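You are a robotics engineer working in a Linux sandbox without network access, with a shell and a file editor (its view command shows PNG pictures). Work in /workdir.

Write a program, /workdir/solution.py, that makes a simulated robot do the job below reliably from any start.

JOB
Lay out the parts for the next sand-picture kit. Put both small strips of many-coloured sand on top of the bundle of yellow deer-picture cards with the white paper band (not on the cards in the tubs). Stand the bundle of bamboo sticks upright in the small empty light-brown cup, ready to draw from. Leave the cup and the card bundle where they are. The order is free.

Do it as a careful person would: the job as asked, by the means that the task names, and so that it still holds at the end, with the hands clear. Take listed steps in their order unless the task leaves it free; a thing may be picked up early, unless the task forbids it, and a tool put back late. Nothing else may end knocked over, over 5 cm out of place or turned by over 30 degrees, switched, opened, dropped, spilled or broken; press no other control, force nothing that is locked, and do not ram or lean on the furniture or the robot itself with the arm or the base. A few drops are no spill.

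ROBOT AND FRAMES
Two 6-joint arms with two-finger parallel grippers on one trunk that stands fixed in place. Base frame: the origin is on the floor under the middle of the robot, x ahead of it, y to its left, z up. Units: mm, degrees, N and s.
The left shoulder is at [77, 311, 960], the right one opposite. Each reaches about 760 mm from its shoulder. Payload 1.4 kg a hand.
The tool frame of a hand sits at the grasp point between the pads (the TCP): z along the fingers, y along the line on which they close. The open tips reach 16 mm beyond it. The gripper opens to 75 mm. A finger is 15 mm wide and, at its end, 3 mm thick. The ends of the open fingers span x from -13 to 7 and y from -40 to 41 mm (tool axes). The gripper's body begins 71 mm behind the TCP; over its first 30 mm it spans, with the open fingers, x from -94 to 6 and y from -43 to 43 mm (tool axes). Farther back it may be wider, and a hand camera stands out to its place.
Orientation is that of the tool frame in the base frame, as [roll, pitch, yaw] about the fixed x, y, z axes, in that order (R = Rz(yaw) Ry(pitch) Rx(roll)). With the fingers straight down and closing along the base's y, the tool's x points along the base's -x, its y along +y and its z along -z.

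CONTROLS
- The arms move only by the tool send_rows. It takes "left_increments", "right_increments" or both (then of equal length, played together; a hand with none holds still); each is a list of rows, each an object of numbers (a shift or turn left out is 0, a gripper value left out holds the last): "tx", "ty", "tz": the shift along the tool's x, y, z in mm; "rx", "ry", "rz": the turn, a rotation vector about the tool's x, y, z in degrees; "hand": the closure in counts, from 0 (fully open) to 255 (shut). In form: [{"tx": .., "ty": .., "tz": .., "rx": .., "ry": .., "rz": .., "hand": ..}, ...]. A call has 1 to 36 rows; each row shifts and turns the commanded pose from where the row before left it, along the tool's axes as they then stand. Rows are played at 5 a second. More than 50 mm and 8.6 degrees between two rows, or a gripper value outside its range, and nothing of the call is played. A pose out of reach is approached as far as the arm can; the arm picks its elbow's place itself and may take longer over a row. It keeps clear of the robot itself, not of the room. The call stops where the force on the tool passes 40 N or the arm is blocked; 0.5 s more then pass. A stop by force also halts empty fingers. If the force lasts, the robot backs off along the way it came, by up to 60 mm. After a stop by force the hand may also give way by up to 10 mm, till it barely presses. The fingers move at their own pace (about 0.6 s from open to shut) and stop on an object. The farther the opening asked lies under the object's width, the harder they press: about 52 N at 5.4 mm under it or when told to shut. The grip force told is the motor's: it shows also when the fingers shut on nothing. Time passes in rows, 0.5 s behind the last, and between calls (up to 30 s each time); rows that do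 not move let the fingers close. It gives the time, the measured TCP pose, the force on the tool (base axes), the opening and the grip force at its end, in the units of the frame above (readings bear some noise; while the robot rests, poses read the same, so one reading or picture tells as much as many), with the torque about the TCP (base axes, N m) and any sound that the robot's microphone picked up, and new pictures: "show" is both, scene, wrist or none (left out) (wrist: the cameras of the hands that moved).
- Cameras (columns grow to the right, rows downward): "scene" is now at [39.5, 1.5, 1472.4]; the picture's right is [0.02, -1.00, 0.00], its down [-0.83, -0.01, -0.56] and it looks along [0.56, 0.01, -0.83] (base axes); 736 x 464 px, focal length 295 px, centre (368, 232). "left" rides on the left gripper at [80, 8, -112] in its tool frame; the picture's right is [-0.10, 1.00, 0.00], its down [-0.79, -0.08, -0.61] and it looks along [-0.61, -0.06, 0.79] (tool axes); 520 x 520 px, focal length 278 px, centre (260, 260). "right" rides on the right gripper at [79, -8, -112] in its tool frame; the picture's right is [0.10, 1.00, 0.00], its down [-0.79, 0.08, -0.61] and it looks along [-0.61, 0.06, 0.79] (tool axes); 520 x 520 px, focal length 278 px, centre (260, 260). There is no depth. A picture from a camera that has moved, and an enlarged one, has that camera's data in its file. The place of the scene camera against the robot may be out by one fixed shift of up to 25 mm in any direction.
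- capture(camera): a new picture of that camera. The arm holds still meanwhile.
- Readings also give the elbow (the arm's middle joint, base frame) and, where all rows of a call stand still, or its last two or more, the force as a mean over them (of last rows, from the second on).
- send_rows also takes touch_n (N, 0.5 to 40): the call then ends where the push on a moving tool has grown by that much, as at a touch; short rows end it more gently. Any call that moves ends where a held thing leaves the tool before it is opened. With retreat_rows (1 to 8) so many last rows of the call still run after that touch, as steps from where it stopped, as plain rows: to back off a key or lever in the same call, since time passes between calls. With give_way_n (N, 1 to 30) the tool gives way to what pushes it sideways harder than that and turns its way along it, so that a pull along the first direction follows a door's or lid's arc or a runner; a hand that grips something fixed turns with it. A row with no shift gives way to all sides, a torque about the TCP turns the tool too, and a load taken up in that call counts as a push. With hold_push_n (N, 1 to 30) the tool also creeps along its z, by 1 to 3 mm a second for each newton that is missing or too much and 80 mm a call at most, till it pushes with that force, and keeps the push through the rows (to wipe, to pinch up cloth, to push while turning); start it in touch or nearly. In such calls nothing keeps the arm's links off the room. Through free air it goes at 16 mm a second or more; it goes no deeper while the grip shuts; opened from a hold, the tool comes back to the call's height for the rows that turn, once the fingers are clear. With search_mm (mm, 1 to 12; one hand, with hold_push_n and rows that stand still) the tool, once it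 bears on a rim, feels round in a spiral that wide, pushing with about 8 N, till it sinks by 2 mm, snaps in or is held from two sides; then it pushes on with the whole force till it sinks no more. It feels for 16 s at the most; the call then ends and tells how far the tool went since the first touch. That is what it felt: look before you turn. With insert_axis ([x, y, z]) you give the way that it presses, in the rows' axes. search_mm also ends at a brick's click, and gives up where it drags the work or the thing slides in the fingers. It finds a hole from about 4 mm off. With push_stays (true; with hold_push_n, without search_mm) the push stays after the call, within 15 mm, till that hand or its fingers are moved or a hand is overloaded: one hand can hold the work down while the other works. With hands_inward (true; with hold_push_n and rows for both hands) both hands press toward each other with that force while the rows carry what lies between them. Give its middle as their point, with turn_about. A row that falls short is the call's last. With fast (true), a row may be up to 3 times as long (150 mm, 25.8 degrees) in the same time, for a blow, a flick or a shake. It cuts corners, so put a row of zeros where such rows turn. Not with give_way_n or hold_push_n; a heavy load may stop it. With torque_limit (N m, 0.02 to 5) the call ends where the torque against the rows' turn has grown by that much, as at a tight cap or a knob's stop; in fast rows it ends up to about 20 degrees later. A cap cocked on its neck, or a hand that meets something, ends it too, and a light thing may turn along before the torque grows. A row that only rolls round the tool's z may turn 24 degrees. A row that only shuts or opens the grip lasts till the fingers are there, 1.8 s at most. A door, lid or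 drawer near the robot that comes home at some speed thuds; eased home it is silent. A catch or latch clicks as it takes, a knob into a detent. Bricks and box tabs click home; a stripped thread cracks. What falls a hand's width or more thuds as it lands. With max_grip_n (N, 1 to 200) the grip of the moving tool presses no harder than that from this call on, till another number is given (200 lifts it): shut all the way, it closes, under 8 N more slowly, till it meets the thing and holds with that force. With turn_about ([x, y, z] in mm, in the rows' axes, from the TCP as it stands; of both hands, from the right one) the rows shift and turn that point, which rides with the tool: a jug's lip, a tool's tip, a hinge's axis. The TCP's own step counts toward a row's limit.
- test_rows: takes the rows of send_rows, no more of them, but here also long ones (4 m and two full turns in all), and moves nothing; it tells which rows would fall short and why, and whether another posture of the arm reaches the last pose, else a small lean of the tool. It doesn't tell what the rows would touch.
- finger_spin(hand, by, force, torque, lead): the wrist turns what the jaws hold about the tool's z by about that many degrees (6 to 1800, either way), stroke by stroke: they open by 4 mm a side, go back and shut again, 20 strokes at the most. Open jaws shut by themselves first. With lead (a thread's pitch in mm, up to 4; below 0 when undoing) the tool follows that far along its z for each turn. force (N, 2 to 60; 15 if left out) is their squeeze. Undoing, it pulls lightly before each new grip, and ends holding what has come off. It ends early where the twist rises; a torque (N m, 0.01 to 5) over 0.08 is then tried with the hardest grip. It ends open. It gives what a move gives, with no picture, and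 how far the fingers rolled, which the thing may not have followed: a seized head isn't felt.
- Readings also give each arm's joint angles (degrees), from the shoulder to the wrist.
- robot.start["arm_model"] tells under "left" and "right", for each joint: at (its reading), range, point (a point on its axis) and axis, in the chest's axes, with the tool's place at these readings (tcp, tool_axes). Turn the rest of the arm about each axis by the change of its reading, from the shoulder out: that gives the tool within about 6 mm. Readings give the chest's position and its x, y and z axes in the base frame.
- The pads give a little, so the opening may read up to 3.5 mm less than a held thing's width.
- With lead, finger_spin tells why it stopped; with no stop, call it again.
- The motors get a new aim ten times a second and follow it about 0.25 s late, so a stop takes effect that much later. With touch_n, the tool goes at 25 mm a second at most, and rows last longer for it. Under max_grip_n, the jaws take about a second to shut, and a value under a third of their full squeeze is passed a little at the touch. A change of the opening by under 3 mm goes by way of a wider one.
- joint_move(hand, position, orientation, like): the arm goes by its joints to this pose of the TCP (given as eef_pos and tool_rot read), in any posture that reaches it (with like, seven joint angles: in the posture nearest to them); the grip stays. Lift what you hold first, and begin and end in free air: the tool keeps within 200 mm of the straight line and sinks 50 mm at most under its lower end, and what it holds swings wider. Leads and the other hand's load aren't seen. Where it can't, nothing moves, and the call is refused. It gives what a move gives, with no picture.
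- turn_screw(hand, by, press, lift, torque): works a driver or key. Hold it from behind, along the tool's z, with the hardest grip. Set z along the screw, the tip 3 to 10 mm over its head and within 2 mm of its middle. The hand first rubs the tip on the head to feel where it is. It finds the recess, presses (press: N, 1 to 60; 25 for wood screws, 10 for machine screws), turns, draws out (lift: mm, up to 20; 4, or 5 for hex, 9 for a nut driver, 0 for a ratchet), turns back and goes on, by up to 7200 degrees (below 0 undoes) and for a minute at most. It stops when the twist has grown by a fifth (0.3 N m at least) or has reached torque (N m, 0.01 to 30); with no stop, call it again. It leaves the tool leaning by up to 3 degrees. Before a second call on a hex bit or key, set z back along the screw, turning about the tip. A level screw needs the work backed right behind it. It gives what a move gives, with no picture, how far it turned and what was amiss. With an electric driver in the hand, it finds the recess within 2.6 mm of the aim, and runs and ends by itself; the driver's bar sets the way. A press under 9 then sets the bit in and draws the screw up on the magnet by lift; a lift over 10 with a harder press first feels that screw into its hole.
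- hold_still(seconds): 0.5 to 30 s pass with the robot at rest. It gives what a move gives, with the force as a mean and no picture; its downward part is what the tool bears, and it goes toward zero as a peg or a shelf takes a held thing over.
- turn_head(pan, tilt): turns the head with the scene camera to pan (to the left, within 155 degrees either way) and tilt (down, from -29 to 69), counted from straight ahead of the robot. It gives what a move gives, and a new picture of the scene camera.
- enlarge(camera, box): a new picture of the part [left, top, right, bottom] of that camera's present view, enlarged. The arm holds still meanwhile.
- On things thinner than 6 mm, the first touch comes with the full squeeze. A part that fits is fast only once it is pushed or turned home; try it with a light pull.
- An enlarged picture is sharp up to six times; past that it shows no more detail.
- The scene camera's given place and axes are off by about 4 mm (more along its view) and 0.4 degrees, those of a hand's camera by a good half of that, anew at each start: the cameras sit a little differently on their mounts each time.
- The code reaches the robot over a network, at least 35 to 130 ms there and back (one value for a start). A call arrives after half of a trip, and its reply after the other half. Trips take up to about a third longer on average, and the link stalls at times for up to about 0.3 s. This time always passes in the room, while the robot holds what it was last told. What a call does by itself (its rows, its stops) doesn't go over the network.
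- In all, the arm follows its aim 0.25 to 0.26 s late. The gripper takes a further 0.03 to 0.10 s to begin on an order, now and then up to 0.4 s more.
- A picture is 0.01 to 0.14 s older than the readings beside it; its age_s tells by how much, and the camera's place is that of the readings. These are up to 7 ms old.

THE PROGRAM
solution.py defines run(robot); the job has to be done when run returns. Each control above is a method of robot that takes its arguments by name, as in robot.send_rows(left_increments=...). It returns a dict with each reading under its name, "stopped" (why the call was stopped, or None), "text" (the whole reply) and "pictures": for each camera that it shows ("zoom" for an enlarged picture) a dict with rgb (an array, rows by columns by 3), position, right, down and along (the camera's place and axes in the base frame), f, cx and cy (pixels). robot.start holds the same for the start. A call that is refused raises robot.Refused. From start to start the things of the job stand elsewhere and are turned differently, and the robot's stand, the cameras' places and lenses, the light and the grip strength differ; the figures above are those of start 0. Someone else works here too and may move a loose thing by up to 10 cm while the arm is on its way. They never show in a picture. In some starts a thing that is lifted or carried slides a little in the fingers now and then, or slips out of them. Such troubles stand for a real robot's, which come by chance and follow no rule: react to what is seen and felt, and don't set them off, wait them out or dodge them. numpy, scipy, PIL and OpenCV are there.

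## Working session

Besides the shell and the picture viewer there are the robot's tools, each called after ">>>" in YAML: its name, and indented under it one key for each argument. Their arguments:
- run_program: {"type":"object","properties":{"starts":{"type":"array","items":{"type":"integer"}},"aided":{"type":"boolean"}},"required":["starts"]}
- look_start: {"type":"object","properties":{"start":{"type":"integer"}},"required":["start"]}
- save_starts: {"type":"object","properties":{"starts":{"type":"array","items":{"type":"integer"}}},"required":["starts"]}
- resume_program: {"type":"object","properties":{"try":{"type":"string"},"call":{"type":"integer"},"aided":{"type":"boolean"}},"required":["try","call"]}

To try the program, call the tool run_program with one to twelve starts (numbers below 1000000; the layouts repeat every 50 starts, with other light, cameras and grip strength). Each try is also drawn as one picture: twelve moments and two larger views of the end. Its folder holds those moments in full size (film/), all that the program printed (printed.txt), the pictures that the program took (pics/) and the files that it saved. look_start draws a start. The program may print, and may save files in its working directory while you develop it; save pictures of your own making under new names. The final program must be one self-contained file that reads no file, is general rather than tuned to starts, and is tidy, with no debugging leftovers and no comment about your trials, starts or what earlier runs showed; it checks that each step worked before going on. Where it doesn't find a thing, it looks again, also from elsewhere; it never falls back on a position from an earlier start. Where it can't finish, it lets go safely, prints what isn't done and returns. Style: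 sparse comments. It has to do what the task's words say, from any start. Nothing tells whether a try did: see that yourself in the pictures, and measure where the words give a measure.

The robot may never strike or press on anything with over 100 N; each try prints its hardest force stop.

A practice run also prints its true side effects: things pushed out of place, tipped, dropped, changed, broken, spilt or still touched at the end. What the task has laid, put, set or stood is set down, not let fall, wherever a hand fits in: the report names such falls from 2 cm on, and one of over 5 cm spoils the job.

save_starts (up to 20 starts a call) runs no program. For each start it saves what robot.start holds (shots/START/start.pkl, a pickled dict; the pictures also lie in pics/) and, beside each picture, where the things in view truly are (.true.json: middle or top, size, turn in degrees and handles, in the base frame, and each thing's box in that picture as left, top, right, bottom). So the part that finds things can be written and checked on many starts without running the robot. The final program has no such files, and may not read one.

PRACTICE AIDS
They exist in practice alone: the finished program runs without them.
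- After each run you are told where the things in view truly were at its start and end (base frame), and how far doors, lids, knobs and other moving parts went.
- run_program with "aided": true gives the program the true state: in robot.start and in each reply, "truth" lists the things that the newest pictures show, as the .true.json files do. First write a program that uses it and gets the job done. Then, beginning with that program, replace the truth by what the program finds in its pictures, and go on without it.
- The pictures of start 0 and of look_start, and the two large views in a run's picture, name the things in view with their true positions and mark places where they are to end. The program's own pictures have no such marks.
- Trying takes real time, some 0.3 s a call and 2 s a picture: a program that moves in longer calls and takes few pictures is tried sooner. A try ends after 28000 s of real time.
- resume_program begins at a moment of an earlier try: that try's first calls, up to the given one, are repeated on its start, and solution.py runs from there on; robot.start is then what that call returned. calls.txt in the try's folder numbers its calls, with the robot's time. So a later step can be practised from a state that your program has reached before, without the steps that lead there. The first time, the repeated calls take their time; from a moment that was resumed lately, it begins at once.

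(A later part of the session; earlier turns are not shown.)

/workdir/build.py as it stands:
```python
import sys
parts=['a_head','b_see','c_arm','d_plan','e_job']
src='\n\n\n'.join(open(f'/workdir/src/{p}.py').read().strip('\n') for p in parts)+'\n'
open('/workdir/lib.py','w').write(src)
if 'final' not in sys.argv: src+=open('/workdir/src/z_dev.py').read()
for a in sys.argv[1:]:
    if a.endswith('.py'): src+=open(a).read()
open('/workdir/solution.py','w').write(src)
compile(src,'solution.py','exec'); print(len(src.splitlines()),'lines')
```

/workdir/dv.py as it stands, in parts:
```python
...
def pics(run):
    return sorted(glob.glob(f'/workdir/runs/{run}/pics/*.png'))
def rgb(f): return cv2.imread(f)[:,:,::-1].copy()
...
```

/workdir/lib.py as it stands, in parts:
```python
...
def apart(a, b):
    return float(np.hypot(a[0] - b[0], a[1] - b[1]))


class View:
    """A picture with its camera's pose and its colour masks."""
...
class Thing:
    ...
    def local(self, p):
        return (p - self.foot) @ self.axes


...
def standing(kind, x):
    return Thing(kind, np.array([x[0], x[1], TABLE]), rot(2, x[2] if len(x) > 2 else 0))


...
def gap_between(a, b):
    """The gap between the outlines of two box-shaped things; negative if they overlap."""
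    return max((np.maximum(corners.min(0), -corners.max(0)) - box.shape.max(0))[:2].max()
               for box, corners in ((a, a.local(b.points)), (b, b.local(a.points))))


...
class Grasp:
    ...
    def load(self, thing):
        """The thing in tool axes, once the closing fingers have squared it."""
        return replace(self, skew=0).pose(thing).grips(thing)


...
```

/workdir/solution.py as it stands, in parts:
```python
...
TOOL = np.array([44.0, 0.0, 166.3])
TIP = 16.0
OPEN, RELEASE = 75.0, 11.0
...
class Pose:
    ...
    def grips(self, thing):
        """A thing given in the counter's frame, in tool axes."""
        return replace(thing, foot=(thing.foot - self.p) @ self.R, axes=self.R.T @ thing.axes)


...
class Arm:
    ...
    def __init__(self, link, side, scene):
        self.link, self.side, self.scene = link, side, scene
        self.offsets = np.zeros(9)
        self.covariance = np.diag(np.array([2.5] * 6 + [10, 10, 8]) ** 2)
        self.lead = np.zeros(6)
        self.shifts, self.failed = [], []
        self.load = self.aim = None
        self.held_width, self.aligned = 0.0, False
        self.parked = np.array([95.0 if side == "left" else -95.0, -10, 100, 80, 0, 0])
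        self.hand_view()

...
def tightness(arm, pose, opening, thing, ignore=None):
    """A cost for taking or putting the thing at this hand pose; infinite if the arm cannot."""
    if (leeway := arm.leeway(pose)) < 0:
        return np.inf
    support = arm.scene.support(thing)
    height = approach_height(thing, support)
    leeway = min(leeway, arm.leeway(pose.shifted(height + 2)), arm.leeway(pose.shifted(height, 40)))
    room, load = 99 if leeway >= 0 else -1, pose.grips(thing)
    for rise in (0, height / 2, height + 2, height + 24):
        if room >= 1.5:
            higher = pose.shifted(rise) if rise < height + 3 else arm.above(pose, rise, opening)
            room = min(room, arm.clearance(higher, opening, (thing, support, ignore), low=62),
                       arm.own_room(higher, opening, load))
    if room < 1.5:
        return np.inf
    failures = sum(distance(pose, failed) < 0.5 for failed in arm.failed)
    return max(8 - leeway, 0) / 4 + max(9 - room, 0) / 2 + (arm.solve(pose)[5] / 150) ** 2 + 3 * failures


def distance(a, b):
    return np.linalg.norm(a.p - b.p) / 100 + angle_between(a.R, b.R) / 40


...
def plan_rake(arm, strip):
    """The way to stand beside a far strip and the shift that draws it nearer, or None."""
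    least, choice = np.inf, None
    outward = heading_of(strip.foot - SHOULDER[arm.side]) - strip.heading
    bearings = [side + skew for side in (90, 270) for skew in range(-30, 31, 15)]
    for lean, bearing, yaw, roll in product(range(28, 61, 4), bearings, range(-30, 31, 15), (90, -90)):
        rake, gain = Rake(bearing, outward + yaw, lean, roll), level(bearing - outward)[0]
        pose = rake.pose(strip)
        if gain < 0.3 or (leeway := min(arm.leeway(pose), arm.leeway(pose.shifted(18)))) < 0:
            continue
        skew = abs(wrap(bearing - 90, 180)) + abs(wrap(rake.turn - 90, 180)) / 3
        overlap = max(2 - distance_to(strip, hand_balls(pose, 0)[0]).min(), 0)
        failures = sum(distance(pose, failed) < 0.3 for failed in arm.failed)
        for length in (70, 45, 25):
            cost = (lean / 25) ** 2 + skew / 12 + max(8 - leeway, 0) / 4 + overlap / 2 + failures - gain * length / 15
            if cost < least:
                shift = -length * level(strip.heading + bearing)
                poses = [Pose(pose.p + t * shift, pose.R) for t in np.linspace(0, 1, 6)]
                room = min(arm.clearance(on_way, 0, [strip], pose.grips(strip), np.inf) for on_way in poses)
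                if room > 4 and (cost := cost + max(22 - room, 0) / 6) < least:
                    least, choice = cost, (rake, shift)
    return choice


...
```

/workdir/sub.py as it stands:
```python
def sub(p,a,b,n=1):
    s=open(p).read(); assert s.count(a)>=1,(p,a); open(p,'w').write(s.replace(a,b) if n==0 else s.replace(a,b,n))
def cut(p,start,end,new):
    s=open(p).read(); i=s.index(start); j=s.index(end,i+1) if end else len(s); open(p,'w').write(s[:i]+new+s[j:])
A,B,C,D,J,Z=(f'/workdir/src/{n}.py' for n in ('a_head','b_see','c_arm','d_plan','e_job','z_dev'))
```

```bash
cd /workdir && python3 - <<'E'
from sub import *
sub(A,'TIP = 16.0','TIP, FINGER_LENGTH = 16.0, 62.0')
sub(D,'low=62','low=FINGER_LENGTH')
sub(D,'failures = sum(distance(pose, failed) < 0.5 for failed in arm.failed)','repeats = sum(distance(pose, tried) < 0.5 for tried in arm.tried)')
sub(D,'3 * failures','3 * repeats')
sub(D,'failures = sum(distance(pose, failed) < 0.3 for failed in arm.failed)','repeats = sum(distance(pose, tried) < 0.3 for tried in arm.tried)')
sub(D,'+ failures -','+ repeats -')
sub(D,'pose.grips(strip), np.inf)','pose.grips(strip), low=np.inf)')
sub(C,'self.shifts, self.failed','self.shifts, self.tried')
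sub(J,'arm.failed','arm.tried',0)
E
python3 build.py final && awk 'length>120{print FILENAME": "FNR}' solution.py; grep -n "failed\|log(\|open(\|pickle\|truth" solution.py; python3 -m pyflakes solution.py 2>&1 | head; cp solution.py solution_v4_final.py; rm -rf src_v4; cp -r src src_v4; sed -n '/^class Rake/,/^def overlook/p;/    def bring/,/    def take/p' solution.py
```

```text
1547 lines
153:        grey = cv2.GaussianBlur(np.log(self.rgb.astype(np.float32).mean(2) + 8), (0, 0), 1.5)
570:    grey = np.log(view.rgb.astype(np.float32).mean(2) + 8)
python3.13: No module named pyflakes
class Rake:
    """The shut fingertips, rolled sideways for more reach, stand on a bearing from a strip and pull through it."""
    bearing: float
    turn: float
    lean: float
    roll: float

    def pose(self, strip):
        R = rot(2, strip.heading + self.turn) @ rot(1, 180 - self.lean) @ rot(2, self.roll)
        beside = STRIP[1] / 2 + 8 + 5 * abs(level(self.turn)[0])
        point = strip.foot + beside / abs(level(self.bearing)[1]) * level(strip.heading + self.bearing)
        return Pose(point - R @ [-1, -3 * np.sign(self.roll), TIP], R)


def plan_rake(arm, strip):
    """The way to stand beside a far strip and the shift that draws it nearer, or None."""
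    least, choice = np.inf, None
    outward = heading_of(strip.foot - SHOULDER[arm.side]) - strip.heading
    bearings = [side + skew for side in (90, 270) for skew in range(-30, 31, 15)]
    for lean, bearing, yaw, roll in product(range(28, 61, 4), bearings, range(-30, 31, 15), (90, -90)):
        rake, gain = Rake(bearing, outward + yaw, lean, roll), level(bearing - outward)[0]
        pose = rake.pose(strip)
        if gain < 0.3 or (leeway := min(arm.leeway(pose), arm.leeway(pose.shifted(18)))) < 0:
            continue
        skew = abs(wrap(bearing - 90, 180)) + abs(wrap(rake.turn - 90, 180)) / 3
        overlap = max(2 - distance_to(strip, hand_balls(pose, 0)[0]).min(), 0)
        repeats = sum(distance(pose, tried) < 0.3 for tried in arm.tried)
        for length in (70, 45, 25):
            cost = (lean / 25) ** 2 + skew / 12 + max(8 - leeway, 0) / 4 + overlap / 2 + repeats - gain * length / 15
            if cost < least:
                shift = -length * level(strip.heading + bearing)
                poses = [Pose(pose.p + t * shift, pose.R) for t in np.linspace(0, 1, 6)]
                room = min(arm.clearance(on_way, 0, [strip], pose.grips(strip), low=np.inf) for on_way in poses)
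                if room > 4 and (cost := cost + max(22 - room, 0) / 6) < least:
                    least, choice = cost, (rake, shift)
    return choice


def overlook(arm, point, heading):
    def bring(self, thing):
        slots = self.goal_slots(thing)
        arm, grasp, _ = self.choose(self.arms, thing, slots)
        if arm is None:
            # An arm's reach is known exactly only once it has taken a picture, so those near enough take turns.
            arms = self.nearest_arms(thing.foot)
            arms = [a for a in arms if apart(SHOULDER[a.side], thing.foot) < REACH - 30] or arms[:1]
            arm = arms[(self.tries(thing, 20) - 1) % len(arms)]
        self.calibrate(arm, thing.foot)
        arm.aim = grasp and grasp.pose(thing)
        self.find_again(self.look_at(arm, thing.middle, grasp and thing.heading + grasp.turn), thing, 130, 180)
        _, grasp, slots = self.choose([arm], thing, slots if thing.upright else [])
        far = apart(SHOULDER[arm.side], thing.foot) > FAR
        doubtful = grasp is None or (far and grasp.cost > SURE_GRASP and self.tries(thing, 20) < 3)
        if thing.kind == "strip" and doubtful and (rake := plan_rake(arm, thing)):
            self.draw_nearer(arm, thing, *rake)
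        elif grasp is not None:
            self.take(arm, thing, grasp)
            self.put(arm, slots)
        else:
            raise Setback(f"the {arm.side} hand cannot take the {NAMES[thing.kind]}")

    def draw_nearer(self, arm, strip, rake, shift):
        """Rake a strip along the counter; the next survey shows where it has got to."""
        arm.aim = rake.pose(strip)
        arm.set_opening(0)
        arm.travel(arm.above(arm.aim, 40, 0))
        self.find_again(arm.look(), strip, 14, 14)
        pose = rake.pose(strip)
        arm.settle(pose.shifted(16), 2, 3)
        arm.touch_down(pose)
        rest = arm.pose.shifted(-5)
        for t in np.linspace(0, 1, 6)[1:]:
            arm.line(Pose(rest.p + t * shift, rest.R))
        arm.lift(48, 28)
        arm.relax()
        arm.tried.append(arm.aim)
        arm.aim = None

    def take(self, arm, thing, grasp):
```

>>> run_program:
  starts: [245,249,201,203,205,208,211,213,216,218,221,224]

```text
start 245: the program ran to its end; ended at 293 s after 173 calls; force stops 0; side effects: none; picture: runs/042_start245/film.png
truly, at the start (base frame, mm): sand strip middle [681.0, 251.0, 763.0], turned 83.0 degrees; card bundle middle [479.0, 174.0, 770.0], turned 60.0 degrees; sand strip middle [775.0, 152.0, 763.0], turned -42.0 degrees; stick bundle middle [443.0, -268.0, 792.0], turned 167.0 degrees; stick cup top [568.0, -134.0, 764.0], turned -58.0 degrees; stick cup middle [568.0, -134.0, 784.0], turned -58.0 degrees
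truly, at the end (base frame, mm): sand strip middle [490.0, 195.0, 783.0], turned 149.0 degrees; card bundle middle [479.0, 174.0, 770.0], turned 60.0 degrees; sand strip middle [467.0, 159.0, 783.0], turned -30.0 degrees; stick bundle middle [569.0, -132.0, 796.0], turned -178.0 degrees; stick cup top [568.0, -134.0, 764.0], turned -58.0 degrees
truly, parts that move: top stock drawer slides from 0 (shut) to 475 (open) mm: 0 at the start, 0 to 0 on the way, 0 at the end; second stock drawer slides from 0 (shut) to 475 (open) mm: 0 at the start, 0 to 0 on the way, 0 at the end

start 249: the program ran to its end; ended at 259 s after 146 calls; force stops 0; side effects: none; picture: runs/042_start249/film.png
truly, at the start (base frame, mm): sand strip middle [708.0, 1.0, 763.0], turned -98.0 degrees; card bundle middle [419.0, -43.0, 770.0], turned -146.0 degrees; sand strip middle [681.0, -146.0, 763.0], turned -153.0 degrees; stick bundle middle [459.0, -539.0, 792.0], turned 0.0 degrees; stick cup top [502.0, -180.0, 764.0], turned 37.0 degrees; stick cup middle [502.0, -180.0, 784.0], turned 37.0 degrees; green mat middle [598.0, 386.0, 761.0]; small usb plug middle [446.0, 677.0, 763.0], turned -30.0 degrees; top stock drawer middle [490.0, -220.0, 614.0], slid to 0.0 (shut 0.0, open 475.0)
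truly, at the end (base frame, mm): sand strip middle [425.0, -33.0, 783.0], turned -55.0 degrees; card bundle middle [419.0, -43.0, 770.0], turned -146.0 degrees; sand strip middle [397.0, -57.0, 783.0], turned -71.0 degrees; stick bundle middle [501.0, -179.0, 796.0], turned 45.0 degrees; stick cup top [502.0, -180.0, 764.0], turned 37.0 degrees
truly, parts that move: top stock drawer slides from 0 (shut) to 475 (open) mm: 0 at the start, 0 to 0 on the way, 0 at the end; second stock drawer slides from 0 (shut) to 475 (open) mm: 0 at the start, 0 to 0 on the way, 0 at the end

start 201: the program ran to its end; ended at 232 s after 126 calls; force stops 0; side effects: none; picture: runs/042_start201/film.png
truly, at the start (base frame, mm): sand strip middle [291.0, 474.0, 763.0], turned 8.0 degrees; card bundle middle [201.0, 279.0, 770.0], turned 17.0 degrees; sand strip middle [343.0, 374.0, 763.0], turned 36.0 degrees; stick bundle middle [363.0, 35.0, 792.0], turned 89.0 degrees; stick cup top [442.0, 162.0, 764.0], turned 27.0 degrees; stick cup middle [442.0, 162.0, 784.0], turned 27.0 degrees; green mat middle [114.0, 731.0, 761.0]; clear bag middle [541.0, 755.0, 830.0]; clear bag middle [572.0, 747.0, 829.0]; clear bag middle [572.0, 747.0, 829.0]; pack of clear bags middle [533.0, 778.0, 826.0], turned -42.0 degrees; pack of clear bags middle [533.0, 778.0, 821.0], turned -42.0 degrees; top clear bag middle [461.0, 827.0, 837.0]; pack of clear bags middle [533.0, 778.0, 816.0], turned -42.0 degrees; pack of clear bags middle [533.0, 778.0, 811.0], turned -42.0 degrees; clear bag middle [498.0, 813.0, 829.0]
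truly, at the end (base frame, mm): sand strip middle [212.0, 298.0, 783.0], turned 17.0 degrees; card bundle middle [201.0, 278.0, 770.0], turned 16.0 degrees; sand strip middle [231.0, 261.0, 783.0], turned 19.0 degrees; stick bundle middle [438.0, 163.0, 796.0], turned 119.0 degrees; stick cup top [441.0, 162.0, 764.0], turned 27.0 degrees; green mat middle [114.0, 731.0, 761.0]
truly, parts that move: top stock drawer slides from 0 (shut) to 475 (open) mm: 0 at the start, 0 to 0 on the way, 0 at the end; second stock drawer slides from 0 (shut) to 475 (open) mm: 0 at the start, 0 to 0 on the way, 0 at the end
Trying again: the left hand has no place for the sand strip.

start 203: the program ran to its end; ended at 172 s after 98 calls; force stops 0; side effects: none; picture: runs/042_start203/film.png
truly, at the start (base frame, mm): sand strip middle [489.0, 190.0, 763.0], turned -90.0 degrees; card bundle middle [419.0, 42.0, 770.0], turned 78.0 degrees; sand strip middle [598.0, 109.0, 763.0], turned 13.0 degrees; stick bundle middle [445.0, -250.0, 792.0], turned 174.0 degrees; stick cup top [485.0, -140.0, 764.0], turned -175.0 degrees; stick cup middle [485.0, -140.0, 784.0], turned -175.0 degrees; small usb plug middle [496.0, 727.0, 763.0], turned -30.0 degrees; top stock drawer middle [540.0, -170.0, 614.0], slid to 0.0 (shut 0.0, open 475.0); green mat middle [648.0, 436.0, 761.0]
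truly, at the end (base frame, mm): sand strip middle [412.0, 72.0, 783.0], turned -13.0 degrees; card bundle middle [419.0, 42.0, 770.0], turned 78.0 degrees; sand strip middle [413.0, 29.0, 783.0], turned -12.0 degrees; stick bundle middle [483.0, -141.0, 796.0], turned 174.0 degrees; stick cup top [485.0, -140.0, 764.0], turned -175.0 degrees
truly, parts that move: top stock drawer slides from 0 (shut) to 475 (open) mm: 0 at the start, 0 to 0 on the way, 0 at the end; second stock drawer slides from 0 (shut) to 475 (open) mm: 0 at the start, 0 to 0 on the way, 0 at the end

start 205: the program ran to its end; ended at 233 s after 95 calls; force stops 0; side effects: none; picture: runs/042_start205/film.png
truly, at the start (base frame, mm): sand strip middle [223.0, 544.0, 763.0], turned 25.0 degrees; card bundle middle [161.0, 431.0, 770.0], turned -21.0 degrees; sand strip middle [320.0, 424.0, 763.0], turned 76.0 degrees; stick bundle middle [469.0, -26.0, 792.0], turned 75.0 degrees; stick cup top [260.0, 206.0, 764.0], turned -170.0 degrees; stick cup middle [260.0, 206.0, 784.0], turned -170.0 degrees; top stock drawer middle [467.0, 226.0, 614.0], slid to 0.0 (shut 0.0, open 475.0)
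truly, at the end (base frame, mm): sand strip middle [194.0, 418.0, 783.0], turned -96.0 degrees; card bundle middle [161.0, 431.0, 770.0], turned -21.0 degrees; sand strip middle [146.0, 459.0, 783.0], turned 159.0 degrees; stick bundle middle [262.0, 205.0, 796.0], turned 90.0 degrees; stick cup top [260.0, 206.0, 764.0], turned -171.0 degrees; green mat middle [114.0, 731.0, 761.0]
truly, parts that move: top stock drawer slides from 0 (shut) to 475 (open) mm: 0 at the start, 0 to 0 on the way, 0 at the end; second stock drawer slides from 0 (shut) to 475 (open) mm: 0 at the start, 0 to 0 on the way, 0 at the end

start 208: the program ran to its end; ended at 153 s after 97 calls; force stops 0; side effects: none; picture: runs/042_start208/film.png
truly, at the start (base frame, mm): sand strip middle [567.0, 135.0, 763.0], turned -54.0 degrees; card bundle middle [333.0, 93.0, 770.0], turned -113.0 degrees; sand strip middle [481.0, -93.0, 763.0], turned -143.0 degrees; stick bundle middle [331.0, -376.0, 792.0], turned 167.0 degrees; stick cup top [307.0, -156.0, 764.0], turned 11.0 degrees; stick cup middle [307.0, -156.0, 784.0], turned 11.0 degrees; green mat middle [548.0, 436.0, 761.0]; small usb plug middle [396.0, 727.0, 763.0], turned -30.0 degrees
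truly, at the end (base frame, mm): sand strip middle [335.0, 109.0, 783.0], turned -24.0 degrees; card bundle middle [333.0, 93.0, 770.0], turned -113.0 degrees; sand strip middle [317.0, 69.0, 783.0], turned 156.0 degrees; stick bundle middle [308.0, -155.0, 796.0], turned -147.0 degrees; stick cup top [307.0, -156.0, 764.0], turned 11.0 degrees

start 211: the program ran to its end; ended at 151 s after 90 calls; force stops 0; side effects: none; picture: runs/042_start211/film.png
truly, at the start (base frame, mm): sand strip middle [431.0, 290.0, 763.0], turned -90.0 degrees; card bundle middle [376.0, 141.0, 770.0], turned 65.0 degrees; sand strip middle [461.0, 140.0, 763.0], turned -90.0 degrees; stick bundle middle [385.0, -267.0, 792.0], turned -51.0 degrees; stick cup top [476.0, -9.0, 764.0], turned -96.0 degrees; stick cup middle [476.0, -9.0, 784.0], turned -96.0 degrees
truly, at the end (base frame, mm): sand strip middle [371.0, 130.0, 783.0], turned -26.0 degrees; card bundle middle [376.0, 141.0, 770.0], turned 65.0 degrees; sand strip middle [389.0, 168.0, 783.0], turned -25.0 degrees; stick bundle middle [476.0, -11.0, 796.0], turned -20.0 degrees; stick cup top [476.0, -9.0, 764.0], turned -96.0 degrees
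truly, parts that move: top stock drawer slides from 0 (shut) to 475 (open) mm: 0 at the start, 0 to 0 on the way, 0 at the end; second stock drawer slides from 0 (shut) to 475 (open) mm: 0 at the start, 0 to 0 on the way, 0 at the end

start 213: the program ran to its end; ended at 154 s after 98 calls; force stops 0; side effects: none; picture: runs/042_start213/film.png
truly, at the start (base frame, mm): sand strip middle [475.0, 118.0, 763.0], turned -39.0 degrees; card bundle middle [270.0, 93.0, 770.0], turned 51.0 degrees; sand strip middle [566.0, -70.0, 763.0], turned 111.0 degrees; stick bundle middle [447.0, -206.0, 792.0], turned -42.0 degrees; stick cup top [364.0, -147.0, 764.0], turned -96.0 degrees; stick cup middle [364.0, -147.0, 784.0], turned -96.0 degrees; green mat middle [548.0, 436.0, 761.0]; small usb plug middle [396.0, 727.0, 763.0], turned -30.0 degrees
truly, at the end (base frame, mm): sand strip middle [277.0, 107.0, 783.0], turned -39.0 degrees; card bundle middle [270.0, 93.0, 770.0], turned 51.0 degrees; sand strip middle [252.0, 72.0, 783.0], turned 154.0 degrees; stick bundle middle [363.0, -147.0, 796.0], turned -28.0 degrees; stick cup top [364.0, -147.0, 764.0], turned -96.0 degrees

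start 216: the program ran to its end; ended at 147 s after 92 calls; force stops 0; side effects: none; picture: runs/042_start216/film.png
truly, at the start (base frame, mm): sand strip middle [563.0, 243.0, 763.0], turned 106.0 degrees; card bundle middle [442.0, 194.0, 770.0], turned 11.0 degrees; sand strip middle [597.0, 62.0, 763.0], turned -93.0 degrees; stick bundle middle [422.0, -244.0, 792.0], turned 26.0 degrees; stick cup top [492.0, -123.0, 764.0], turned 107.0 degrees; stick cup middle [492.0, -123.0, 784.0], turned 107.0 degrees
truly, at the end (base frame, mm): sand strip middle [413.0, 188.0, 783.0], turned 101.0 degrees; card bundle middle [442.0, 194.0, 770.0], turned 11.0 degrees; sand strip middle [453.0, 198.0, 783.0], turned -78.0 degrees; stick bundle middle [491.0, -122.0, 796.0], turned 43.0 degrees; stick cup top [492.0, -123.0, 764.0], turned 107.0 degrees
truly, parts that move: top stock drawer slides from 0 (shut) to 475 (open) mm: 0 at the start, 0 to 0 on the way, 0 at the end; second stock drawer slides from 0 (shut) to 475 (open) mm: 0 at the start, 0 to 0 on the way, 0 at the end

start 218: the program ran to its end; ended at 163 s after 98 calls; force stops 0; side effects: none; picture: runs/042_start218/film.png
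truly, at the start (base frame, mm): sand strip middle [504.0, 37.0, 763.0], turned 5.0 degrees; card bundle middle [390.0, 90.0, 770.0], turned 107.0 degrees; sand strip middle [548.0, -107.0, 763.0], turned 18.0 degrees; stick bundle middle [392.0, -257.0, 792.0], turned 45.0 degrees; stick cup top [419.0, -157.0, 764.0], turned -76.0 degrees; stick cup middle [419.0, -157.0, 784.0], turned -76.0 degrees; green mat middle [548.0, 436.0, 761.0]; small usb plug middle [396.0, 727.0, 763.0], turned -30.0 degrees
truly, at the end (base frame, mm): sand strip middle [382.0, 117.0, 783.0], turned 16.0 degrees; card bundle middle [390.0, 90.0, 770.0], turned 107.0 degrees; sand strip middle [396.0, 77.0, 783.0], turned 17.0 degrees; stick bundle middle [420.0, -157.0, 796.0], turned 61.0 degrees; stick cup top [419.0, -157.0, 764.0], turned -76.0 degrees

start 221: the program ran to its end; ended at 157 s after 99 calls; force stops 0; side effects: none; picture: runs/042_start221/film.png
truly, at the start (base frame, mm): sand strip middle [549.0, 60.0, 763.0], turned 168.0 degrees; card bundle middle [394.0, -103.0, 770.0], turned 154.0 degrees; sand strip middle [642.0, -141.0, 763.0], turned 41.0 degrees; stick bundle middle [377.0, -362.0, 792.0], turned -19.0 degrees; stick cup top [440.0, -283.0, 764.0], turned -62.0 degrees; stick cup middle [440.0, -283.0, 784.0], turned -62.0 degrees; green mat middle [548.0, 436.0, 761.0]; small usb plug middle [396.0, 727.0, 763.0], turned -30.0 degrees
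truly, at the end (base frame, mm): sand strip middle [370.0, -86.0, 783.0], turned 63.0 degrees; card bundle middle [394.0, -103.0, 770.0], turned 154.0 degrees; sand strip middle [410.0, -108.0, 783.0], turned 65.0 degrees; stick bundle middle [436.0, -283.0, 796.0], turned -7.0 degrees; stick cup top [440.0, -283.0, 764.0], turned -62.0 degrees

start 224: the program ran to its end; ended at 154 s after 92 calls; force stops 0; side effects: none; picture: runs/042_start224/film.png
truly, at the start (base frame, mm): sand strip middle [338.0, 190.0, 763.0], turned -90.0 degrees; card bundle middle [274.0, 69.0, 770.0], turned 13.0 degrees; sand strip middle [462.0, 111.0, 763.0], turned -22.0 degrees; stick bundle middle [215.0, -228.0, 792.0], turned -136.0 degrees; stick cup top [327.0, -148.0, 764.0], turned -149.0 degrees; stick cup middle [327.0, -148.0, 784.0], turned -149.0 degrees
truly, at the end (base frame, mm): sand strip middle [249.0, 62.0, 783.0], turned -77.0 degrees; card bundle middle [274.0, 69.0, 770.0], turned 13.0 degrees; sand strip middle [294.0, 76.0, 783.0], turned -77.0 degrees; stick bundle middle [326.0, -148.0, 796.0], turned -98.0 degrees; stick cup top [327.0, -148.0, 764.0], turned -149.0 degrees; marker pen middle [333.0, -650.0, 769.0], turned -78.0 degrees
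truly, parts that move: top stock drawer slides from 0 (shut) to 475 (open) mm: 0 at the start, 0 to 0 on the way, 0 at the end
```

```bash
cd /workdir && cat t40.py | head -30; cat > t44.py <<'E'
from lib import *
import sys
# start: (strip1 x,y,yaw),(strip2),(cards),(sticks xy),(cup xy)
def chk(n,a,b,c,s,u):
    T=lambda k,x:standing(k,x)
    A,B,C=T('strip',a),T('strip',b),T('cards',c)
    m=[(np.array([59,38.5])-abs(C.local(t.points)[:,:2])).min() for t in (A,B)]
    print(n,'edge margins %.0f %.0f'%tuple(m),'gap %.0f'%gap_between(A,B),'sticks off %.0f'%apart(s,u))
if __name__=='__main__':
  chk(245,(490,195,149),(467,159,-30),(479,174,60),(569,-132),(568,-134))
  chk(249,(425,-33,-55),(397,-57,-71),(419,-43,-146),(501,-179),(502,-180))
  chk(201,(212,298,17),(231,261,19),(201,278,16),(438,163),(441,162))
  chk(203,(412,72,-13),(413,29,-12),(419,42,78),(483,-141),(485,-140))
  chk(205,(194,418,-96),(146,459,159),(161,431,-21),(262,205),(260,206))
  chk(208,(335,109,-24),(317,69,156),(333,93,-113),(308,-155),(307,-156))
  chk(211,(371,130,-26),(389,168,-25),(376,141,65),(476,-11),(476,-9))
  chk(213,(277,107,-39),(252,72,154),(270,93,51),(363,-147),(364,-147))
  chk(216,(413,188,101),(453,198,-78),(442,194,11),(491,-122),(492,-123))
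  chk(218,(382,117,16),(396,77,17),(390,90,107),(420,-157),(419,-157))
  chk(221,(370,-86,63),(410,-108,65),(394,-103,154),(436,-283),(440,-283))
  chk(224,(249,62,-77),(294,76,-77),(274,69,13),(326,-148),(327,-148))
E
python3 t44.py
```

```text
from lib import *
D={30:((368,15,31),(380,25,121),(345,-2,-58),(328,-187),(330,-187)),
31:((342,-99,25),(316,-110,115),(355,-92,-65),(454,-247),(455,-248)),
32:((417,-92,149),(406,-82,59),(440,-106,59),(409,-198),(410,-198)),
33:((395,84,81),(395,114,-8),(388,70,-9),(375,-111),(376,-110)),
34:((326,97,-101),(327,128,-11),(317,76,124),(334,-100),(335,-100)),
35:((300,144,180),(313,145,90),(272,146,89),(288,-38),(289,-39)),
36:((416,-121,60),(405,-137,-30),(427,-101,149),(308,-230),(309,-231)),
37:((466,142,-43),(444,149,-133),(483,122,47),(494,-172),(496,-173)),
38:((383,24,-36),(363,39,-126),(401,14,54),(512,46),(511,48)),
39:((448,127,74),(441,100,165),(453,140,163),(461,-73),(464,-71))}
for k,(c,a,b,s,u) in D.items():
    C=standing('cards',c); A,B=standing('strip',a),standing('strip',b)
    m=[(CARDS[:2]/2-abs(C.local(t.points)[:,:2])).min() for t in (A,B)]
    print(k,'margin to card edge %.0f %.0f, gap %.0f, sticks off cup %.1f'%(*m,gap_between(A,B),apart(s,u)))
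245 edge margins 10 9 gap 19 sticks off 2
249 edge margins 6 9 gap 7 sticks off 1
201 edge margins 10 1 gap 17 sticks off 3
203 edge margins -2 8 gap 18 sticks off 2
205 edge margins 5 6 gap 14 sticks off 2
208 edge margins 7 6 gap 21 sticks off 1
211 edge margins 11 11 gap 19 sticks off 2
213 edge margins 8 9 gap 14 sticks off 1
216 edge margins 11 9 gap 18 sticks off 1
218 edge margins 11 10 gap 19 sticks off 1
221 edge margins 7 9 gap 22 sticks off 4
224 edge margins 10 9 gap 24 sticks off 1
```

View /workdir/runs/042_start201/film.png

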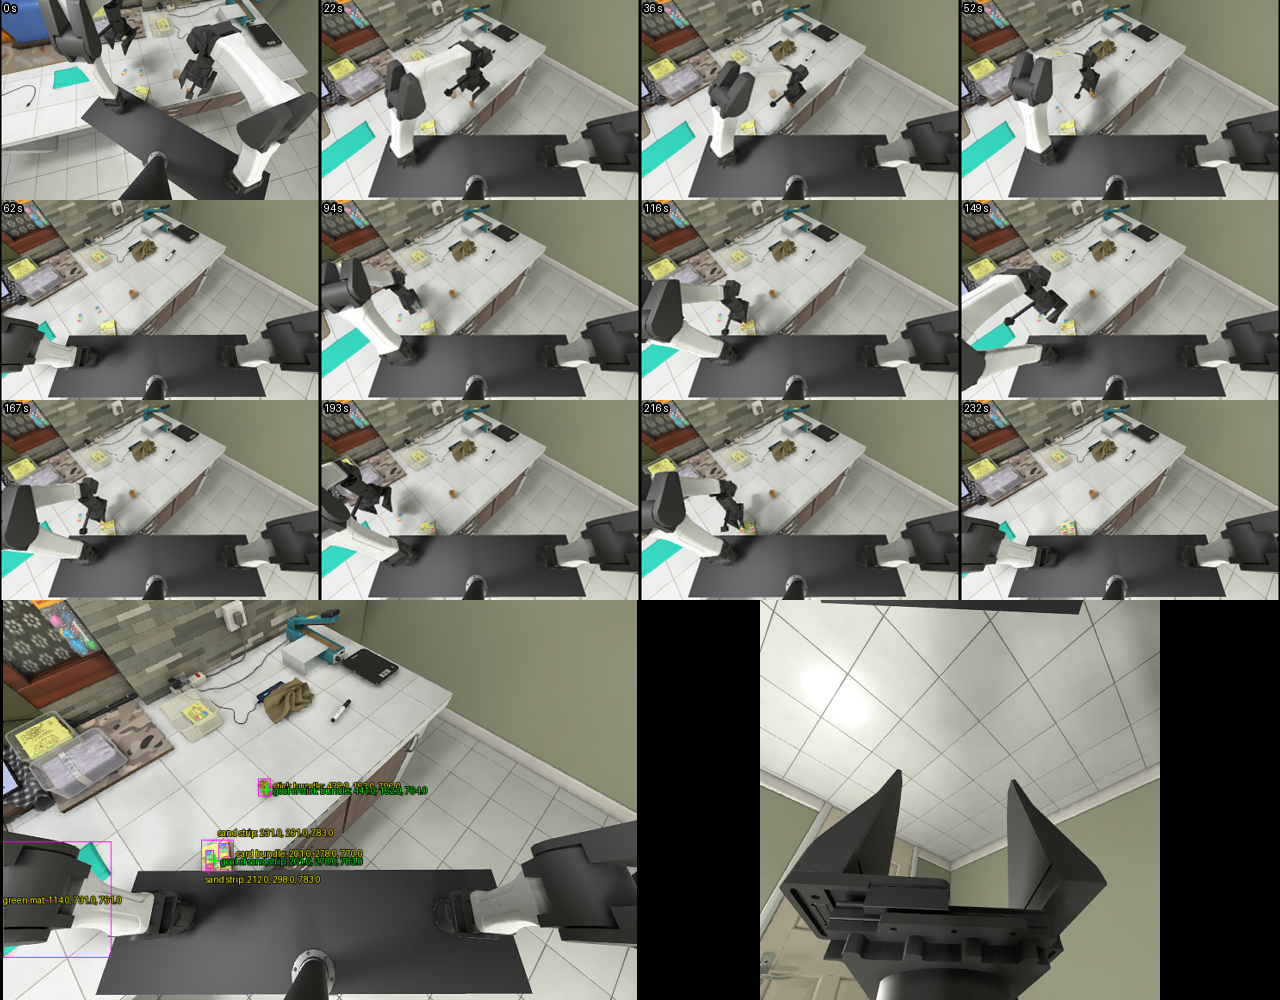

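>>> run_program:
  starts: [200,202,204,206,207,209,210,212,214,215,217,219]

```text
start 200: the program ran to its end; ended at 154 s after 97 calls; force stops 0; side effects: none; picture: runs/043_start200/film.png
truly, at the start (base frame, mm): sand strip middle [635.0, 292.0, 763.0], turned -120.0 degrees; card bundle middle [438.0, 96.0, 770.0], turned -102.0 degrees; sand strip middle [612.0, 49.0, 763.0], turned -66.0 degrees; stick bundle middle [409.0, -224.0, 792.0], turned 177.0 degrees; stick cup top [535.0, -171.0, 764.0], turned -93.0 degrees; stick cup middle [535.0, -171.0, 784.0], turned -93.0 degrees
truly, at the end (base frame, mm): sand strip middle [436.0, 73.0, 783.0], turned 168.0 degrees; card bundle middle [438.0, 96.0, 770.0], turned -102.0 degrees; sand strip middle [441.0, 122.0, 783.0], turned -12.0 degrees; stick bundle middle [533.0, -170.0, 796.0], turned 177.0 degrees; stick cup top [535.0, -171.0, 764.0], turned -93.0 degrees
truly, parts that move: top stock drawer slides from 0 (shut) to 475 (open) mm: 0 at the start, 0 to 0 on the way, 0 at the end; second stock drawer slides from 0 (shut) to 475 (open) mm: 0 at the start, 0 to 0 on the way, 0 at the end

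start 202: the program ran to its end; ended at 167 s after 100 calls; force stops 0; side effects: none; picture: runs/043_start202/film.png
truly, at the start (base frame, mm): sand strip middle [467.0, 140.0, 763.0], turned 112.0 degrees; card bundle middle [443.0, -87.0, 770.0], turned 12.0 degrees; sand strip middle [568.0, -22.0, 763.0], turned 55.0 degrees; stick bundle middle [389.0, -360.0, 792.0], turned 161.0 degrees; stick cup top [347.0, -202.0, 764.0], turned -162.0 degrees; stick cup middle [347.0, -202.0, 784.0], turned -162.0 degrees; green mat middle [548.0, 436.0, 761.0]; small usb plug middle [396.0, 727.0, 763.0], turned -30.0 degrees
truly, at the end (base frame, mm): sand strip middle [464.0, -81.0, 783.0], turned 101.0 degrees; card bundle middle [443.0, -87.0, 770.0], turned 12.0 degrees; sand strip middle [418.0, -99.0, 783.0], turned 104.0 degrees; stick bundle middle [348.0, -202.0, 796.0], turned -167.0 degrees; stick cup top [347.0, -202.0, 764.0], turned -162.0 degrees

start 204: the program ran to its end; ended at 163 s after 102 calls; force stops 0; side effects: none; picture: runs/043_start204/film.png
truly, at the start (base frame, mm): sand strip middle [506.0, 349.0, 763.0], turned 132.0 degrees; card bundle middle [313.0, 40.0, 770.0], turned -132.0 degrees; sand strip middle [628.0, -29.0, 763.0], turned 118.0 degrees; stick bundle middle [458.0, -287.0, 792.0], turned 160.0 degrees; stick cup top [378.0, -144.0, 764.0], turned 97.0 degrees; stick cup middle [378.0, -144.0, 784.0], turned 97.0 degrees
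truly, at the end (base frame, mm): sand strip middle [298.0, 29.0, 783.0], turned 138.0 degrees; card bundle middle [313.0, 40.0, 770.0], turned -132.0 degrees; sand strip middle [327.0, 55.0, 783.0], turned 138.0 degrees; stick bundle middle [375.0, -146.0, 796.0], turned -166.0 degrees; stick cup top [378.0, -144.0, 764.0], turned 97.0 degrees

start 206: the program ran to its end; ended at 159 s after 94 calls; force stops 0; side effects: none; picture: runs/043_start206/film.png
truly, at the start (base frame, mm): sand strip middle [534.0, 130.0, 763.0], turned 41.0 degrees; card bundle middle [374.0, 63.0, 770.0], turned -100.0 degrees; sand strip middle [634.0, 51.0, 763.0], turned 21.0 degrees; stick bundle middle [362.0, -209.0, 792.0], turned 149.0 degrees; stick cup top [362.0, -112.0, 764.0], turned 108.0 degrees; stick cup middle [362.0, -112.0, 784.0], turned 108.0 degrees; green mat middle [548.0, 436.0, 761.0]; small usb plug middle [396.0, 727.0, 763.0], turned -30.0 degrees
truly, at the end (base frame, mm): sand strip middle [379.0, 92.0, 783.0], turned -10.0 degrees; card bundle middle [374.0, 63.0, 770.0], turned -99.0 degrees; sand strip middle [370.0, 49.0, 783.0], turned -9.0 degrees; stick bundle middle [360.0, -112.0, 796.0], turned 164.0 degrees; stick cup top [362.0, -112.0, 764.0], turned 108.0 degrees

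start 207: the program ran to its end; ended at 174 s after 100 calls; force stops 0; side effects: none; picture: runs/043_start207/film.png
truly, at the start (base frame, mm): sand strip middle [669.0, 97.0, 763.0], turned 150.0 degrees; card bundle middle [410.0, 42.0, 770.0], turned 159.0 degrees; sand strip middle [519.0, -7.0, 763.0], turned -1.0 degrees; stick bundle middle [441.0, -228.0, 792.0], turned 65.0 degrees; stick cup top [499.0, -122.0, 764.0], turned 19.0 degrees; stick cup middle [499.0, -122.0, 784.0], turned 19.0 degrees; top stock drawer middle [490.0, -170.0, 614.0], slid to 0.0 (shut 0.0, open 475.0)
truly, at the end (base frame, mm): sand strip middle [423.0, 38.0, 783.0], turned 69.0 degrees; card bundle middle [411.0, 42.0, 770.0], turned 159.0 degrees; sand strip middle [384.0, 51.0, 783.0], turned 68.0 degrees; stick bundle middle [499.0, -121.0, 796.0], turned 65.0 degrees; stick cup top [499.0, -122.0, 764.0], turned 19.0 degrees
truly, parts that move: top stock drawer slides from 0 (shut) to 475 (open) mm: 0 at the start, 0 to 0 on the way, 0 at the end; second stock drawer slides from 0 (shut) to 475 (open) mm: 0 at the start, 0 to 0 on the way, 0 at the end

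start 209: the program ran to its end; ended at 144 s after 95 calls; force stops 0; side effects: none; picture: runs/043_start209/film.png
truly, at the start (base frame, mm): sand strip middle [460.0, 211.0, 763.0], turned 177.0 degrees; card bundle middle [277.0, 24.0, 770.0], turned -88.0 degrees; sand strip middle [469.0, -50.0, 763.0], turned 47.0 degrees; stick bundle middle [366.0, -277.0, 792.0], turned -92.0 degrees; stick cup top [339.0, -121.0, 764.0], turned -96.0 degrees; stick cup middle [339.0, -121.0, 784.0], turned -96.0 degrees; green mat middle [548.0, 436.0, 761.0]; small usb plug middle [396.0, 727.0, 763.0], turned -30.0 degrees
truly, at the end (base frame, mm): sand strip middle [272.0, 45.0, 783.0], turned -178.0 degrees; card bundle middle [277.0, 24.0, 770.0], turned -88.0 degrees; sand strip middle [276.0, 1.0, 783.0], turned 2.0 degrees; stick bundle middle [337.0, -122.0, 796.0], turned -62.0 degrees; stick cup top [339.0, -121.0, 764.0], turned -96.0 degrees; marker pen middle [333.0, -650.0, 769.0], turned -78.0 degrees
truly, parts that move: top stock drawer slides from 0 (shut) to 475 (open) mm: 0 at the start, 0 to 0 on the way, 0 at the end

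start 210: the program ran to its end; ended at 167 s after 99 calls; force stops 0; side effects: none; picture: runs/043_start210/film.png
truly, at the start (base frame, mm): sand strip middle [525.0, 253.0, 763.0], turned -102.0 degrees; card bundle middle [392.0, 94.0, 770.0], turned 140.0 degrees; sand strip middle [620.0, -49.0, 763.0], turned 10.0 degrees; stick bundle middle [334.0, -199.0, 792.0], turned -171.0 degrees; stick cup top [346.0, -93.0, 764.0], turned -109.0 degrees; stick cup middle [346.0, -93.0, 784.0], turned -109.0 degrees; green mat middle [548.0, 436.0, 761.0]; small usb plug middle [396.0, 727.0, 763.0], turned -30.0 degrees
truly, at the end (base frame, mm): sand strip middle [369.0, 111.0, 783.0], turned 50.0 degrees; card bundle middle [392.0, 94.0, 770.0], turned 140.0 degrees; sand strip middle [400.0, 83.0, 783.0], turned 50.0 degrees; stick bundle middle [345.0, -89.0, 796.0], turned -156.0 degrees; stick cup top [346.0, -93.0, 764.0], turned -109.0 degrees
truly, parts that move: top stock drawer slides from 0 (shut) to 475 (open) mm: 0 at the start, 0 to 0 on the way, 0 at the end

start 212: the program ran to its end; ended at 157 s after 93 calls; force stops 0; side effects: none; picture: runs/043_start212/film.png
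truly, at the start (base frame, mm): sand strip middle [332.0, 190.0, 763.0], turned -90.0 degrees; card bundle middle [255.0, 133.0, 770.0], turned 103.0 degrees; sand strip middle [482.0, 79.0, 763.0], turned -92.0 degrees; stick bundle middle [394.0, -224.0, 792.0], turned 152.0 degrees; stick cup top [348.0, -118.0, 764.0], turned 40.0 degrees; stick cup middle [348.0, -118.0, 784.0], turned 40.0 degrees
truly, at the end (base frame, mm): sand strip middle [248.0, 162.0, 783.0], turned 13.0 degrees; card bundle middle [255.0, 133.0, 770.0], turned 103.0 degrees; sand strip middle [257.0, 122.0, 783.0], turned 13.0 degrees; stick bundle middle [346.0, -119.0, 796.0], turned 166.0 degrees; stick cup top [348.0, -118.0, 764.0], turned 40.0 degrees; marker pen middle [327.0, -650.0, 769.0], turned -78.0 degrees
truly, parts that move: top stock drawer slides from 0 (shut) to 475 (open) mm: 0 at the start, 0 to 0 on the way, 0 at the end

start 214: the program ran to its end; ended at 206 s after 124 calls; force stops 0; side effects: none; picture: runs/043_start214/film.png
truly, at the start (base frame, mm): sand strip middle [641.0, 153.0, 763.0], turned 154.0 degrees; card bundle middle [389.0, -31.0, 770.0], turned -116.0 degrees; sand strip middle [647.0, 61.0, 763.0], turned -74.0 degrees; stick bundle middle [423.0, -409.0, 792.0], turned 71.0 degrees; stick cup top [459.0, -266.0, 764.0], turned 160.0 degrees; stick cup middle [459.0, -266.0, 784.0], turned 160.0 degrees; green mat middle [598.0, 436.0, 761.0]; small usb plug middle [446.0, 727.0, 763.0], turned -30.0 degrees; top stock drawer middle [490.0, -170.0, 614.0], slid to 0.0 (shut 0.0, open 475.0)
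truly, at the end (base frame, mm): sand strip middle [379.0, -42.0, 783.0], turned 154.0 degrees; card bundle middle [389.0, -31.0, 770.0], turned -116.0 degrees; sand strip middle [400.0, -5.0, 783.0], turned -27.0 degrees; stick bundle middle [457.0, -265.0, 796.0], turned 86.0 degrees; stick cup top [459.0, -266.0, 764.0], turned 160.0 degrees
truly, parts that move: top stock drawer slides from 0 (shut) to 475 (open) mm: 0 at the start, 0 to 0 on the way, 0 at the end; second stock drawer slides from 0 (shut) to 475 (open) mm: 0 at the start, 0 to 0 on the way, 0 at the end

start 215: the program ran to its end; ended at 158 s after 98 calls; force stops 0; side effects: none; picture: runs/043_start215/film.png
truly, at the start (base frame, mm): sand strip middle [644.0, 120.0, 763.0], turned 108.0 degrees; card bundle middle [351.0, 4.0, 770.0], turned -169.0 degrees; sand strip middle [595.0, -66.0, 763.0], turned -60.0 degrees; stick bundle middle [379.0, -489.0, 792.0], turned -135.0 degrees; stick cup top [420.0, -284.0, 764.0], turned -53.0 degrees; stick cup middle [420.0, -284.0, 784.0], turned -53.0 degrees; green mat middle [548.0, 436.0, 761.0]; olive towel middle [645.0, -550.0, 781.0]
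truly, at the end (base frame, mm): sand strip middle [362.0, 8.0, 783.0], turned 100.0 degrees; card bundle middle [351.0, 4.0, 770.0], turned -169.0 degrees; sand strip middle [324.0, 0.0, 783.0], turned -79.0 degrees; stick bundle middle [418.0, -284.0, 796.0], turned -105.0 degrees; stick cup top [420.0, -284.0, 764.0], turned -53.0 degrees

start 217: the program ran to its end; ended at 176 s after 83 calls; force stops 0; side effects: none; picture: runs/043_start217/film.png
truly, at the start (base frame, mm): sand strip middle [625.0, 285.0, 763.0], turned 75.0 degrees; card bundle middle [399.0, 257.0, 770.0], turned 174.0 degrees; sand strip middle [674.0, 2.0, 763.0], turned -35.0 degrees; stick bundle middle [451.0, -321.0, 792.0], turned 30.0 degrees; stick cup top [509.0, -111.0, 764.0], turned -170.0 degrees; stick cup middle [509.0, -111.0, 784.0], turned -170.0 degrees
truly, at the end (base frame, mm): sand strip middle [625.0, 285.0, 763.0], turned 75.0 degrees; card bundle middle [399.0, 257.0, 770.0], turned 174.0 degrees; sand strip middle [674.0, 2.0, 763.0], turned -35.0 degrees; stick bundle middle [509.0, -109.0, 796.0], turned 60.0 degrees; stick cup top [509.0, -111.0, 764.0], turned -170.0 degrees
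truly, parts that move: top stock drawer slides from 0 (shut) to 475 (open) mm: 0 at the start, 0 to 0 on the way, 0 at the end; second stock drawer slides from 0 (shut) to 475 (open) mm: 0 at the start, 0 to 0 on the way, 0 at the end
Not done: a card bundle was not found.
Not done: a sand strip was not found.
Not done: a sand strip is not in its place.

start 219: the program ran to its end; ended at 162 s after 95 calls; force stops 0; side effects: none; picture: runs/043_start219/film.png
truly, at the start (base frame, mm): sand strip middle [505.0, 72.0, 763.0], turned 22.0 degrees; card bundle middle [333.0, 125.0, 770.0], turned 93.0 degrees; sand strip middle [551.0, -57.0, 763.0], turned 91.0 degrees; stick bundle middle [422.0, -391.0, 792.0], turned 169.0 degrees; stick cup top [465.0, -173.0, 764.0], turned 132.0 degrees; stick cup middle [465.0, -173.0, 784.0], turned 132.0 degrees; small usb plug middle [446.0, 677.0, 763.0], turned -30.0 degrees; green mat middle [598.0, 386.0, 761.0]; top stock drawer middle [490.0, -220.0, 614.0], slid to 0.0 (shut 0.0, open 475.0)
truly, at the end (base frame, mm): sand strip middle [332.0, 152.0, 783.0], turned 3.0 degrees; card bundle middle [333.0, 125.0, 770.0], turned 93.0 degrees; sand strip middle [336.0, 110.0, 783.0], turned 3.0 degrees; stick bundle middle [464.0, -174.0, 796.0], turned -131.0 degrees; stick cup top [465.0, -173.0, 764.0], turned 132.0 degrees
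truly, parts that move: top stock drawer slides from 0 (shut) to 475 (open) mm: 0 at the start, 0 to 0 on the way, 0 at the end; second stock drawer slides from 0 (shut) to 475 (open) mm: 0 at the start, 0 to 0 on the way, 0 at the end
```

```bash
cd /workdir && ls runs/043_start217/pics | grep png | tr '\n' ' '; cat > t45.py <<'E'
from dv import *
import json,sys
def head(run,k=0):
    fs=[f for f in pics(run) if f.endswith('zoom.png')][4*k:4*k+4]; z=[rgb(f) for f in fs]
    j=json.load(open(fs[0][:-4]+'.json'))
    return View({**j,'rgb':np.vstack([np.hstack(z[:2]),np.hstack(z[2:])])})
if __name__=='__main__':
    v=head(sys.argv[1]); cv2.imwrite('v/a.png',v.rgb[:,:,::-1])
E
python3 t45.py 043_start217
```

```text
000_left.png 000_right.png 000_scene.png 004_scene.png 005_zoom.png 006_zoom.png 007_zoom.png 008_zoom.png 011_right.png 013_right.png 016_right.png 019_right.png 021_right.png 024_right.png 026_right.png 029_right.png 031_right.png 036_left.png 041_right.png 043_right.png 056_right.png 072_scene.png 073_zoom.png 074_zoom.png 075_zoom.png 076_zoom.png 079_right.png 081_right.png 085_left.png 089_right.png 092_right.png 096_left.png 098_left.png 102_right.png 104_right.png 
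```

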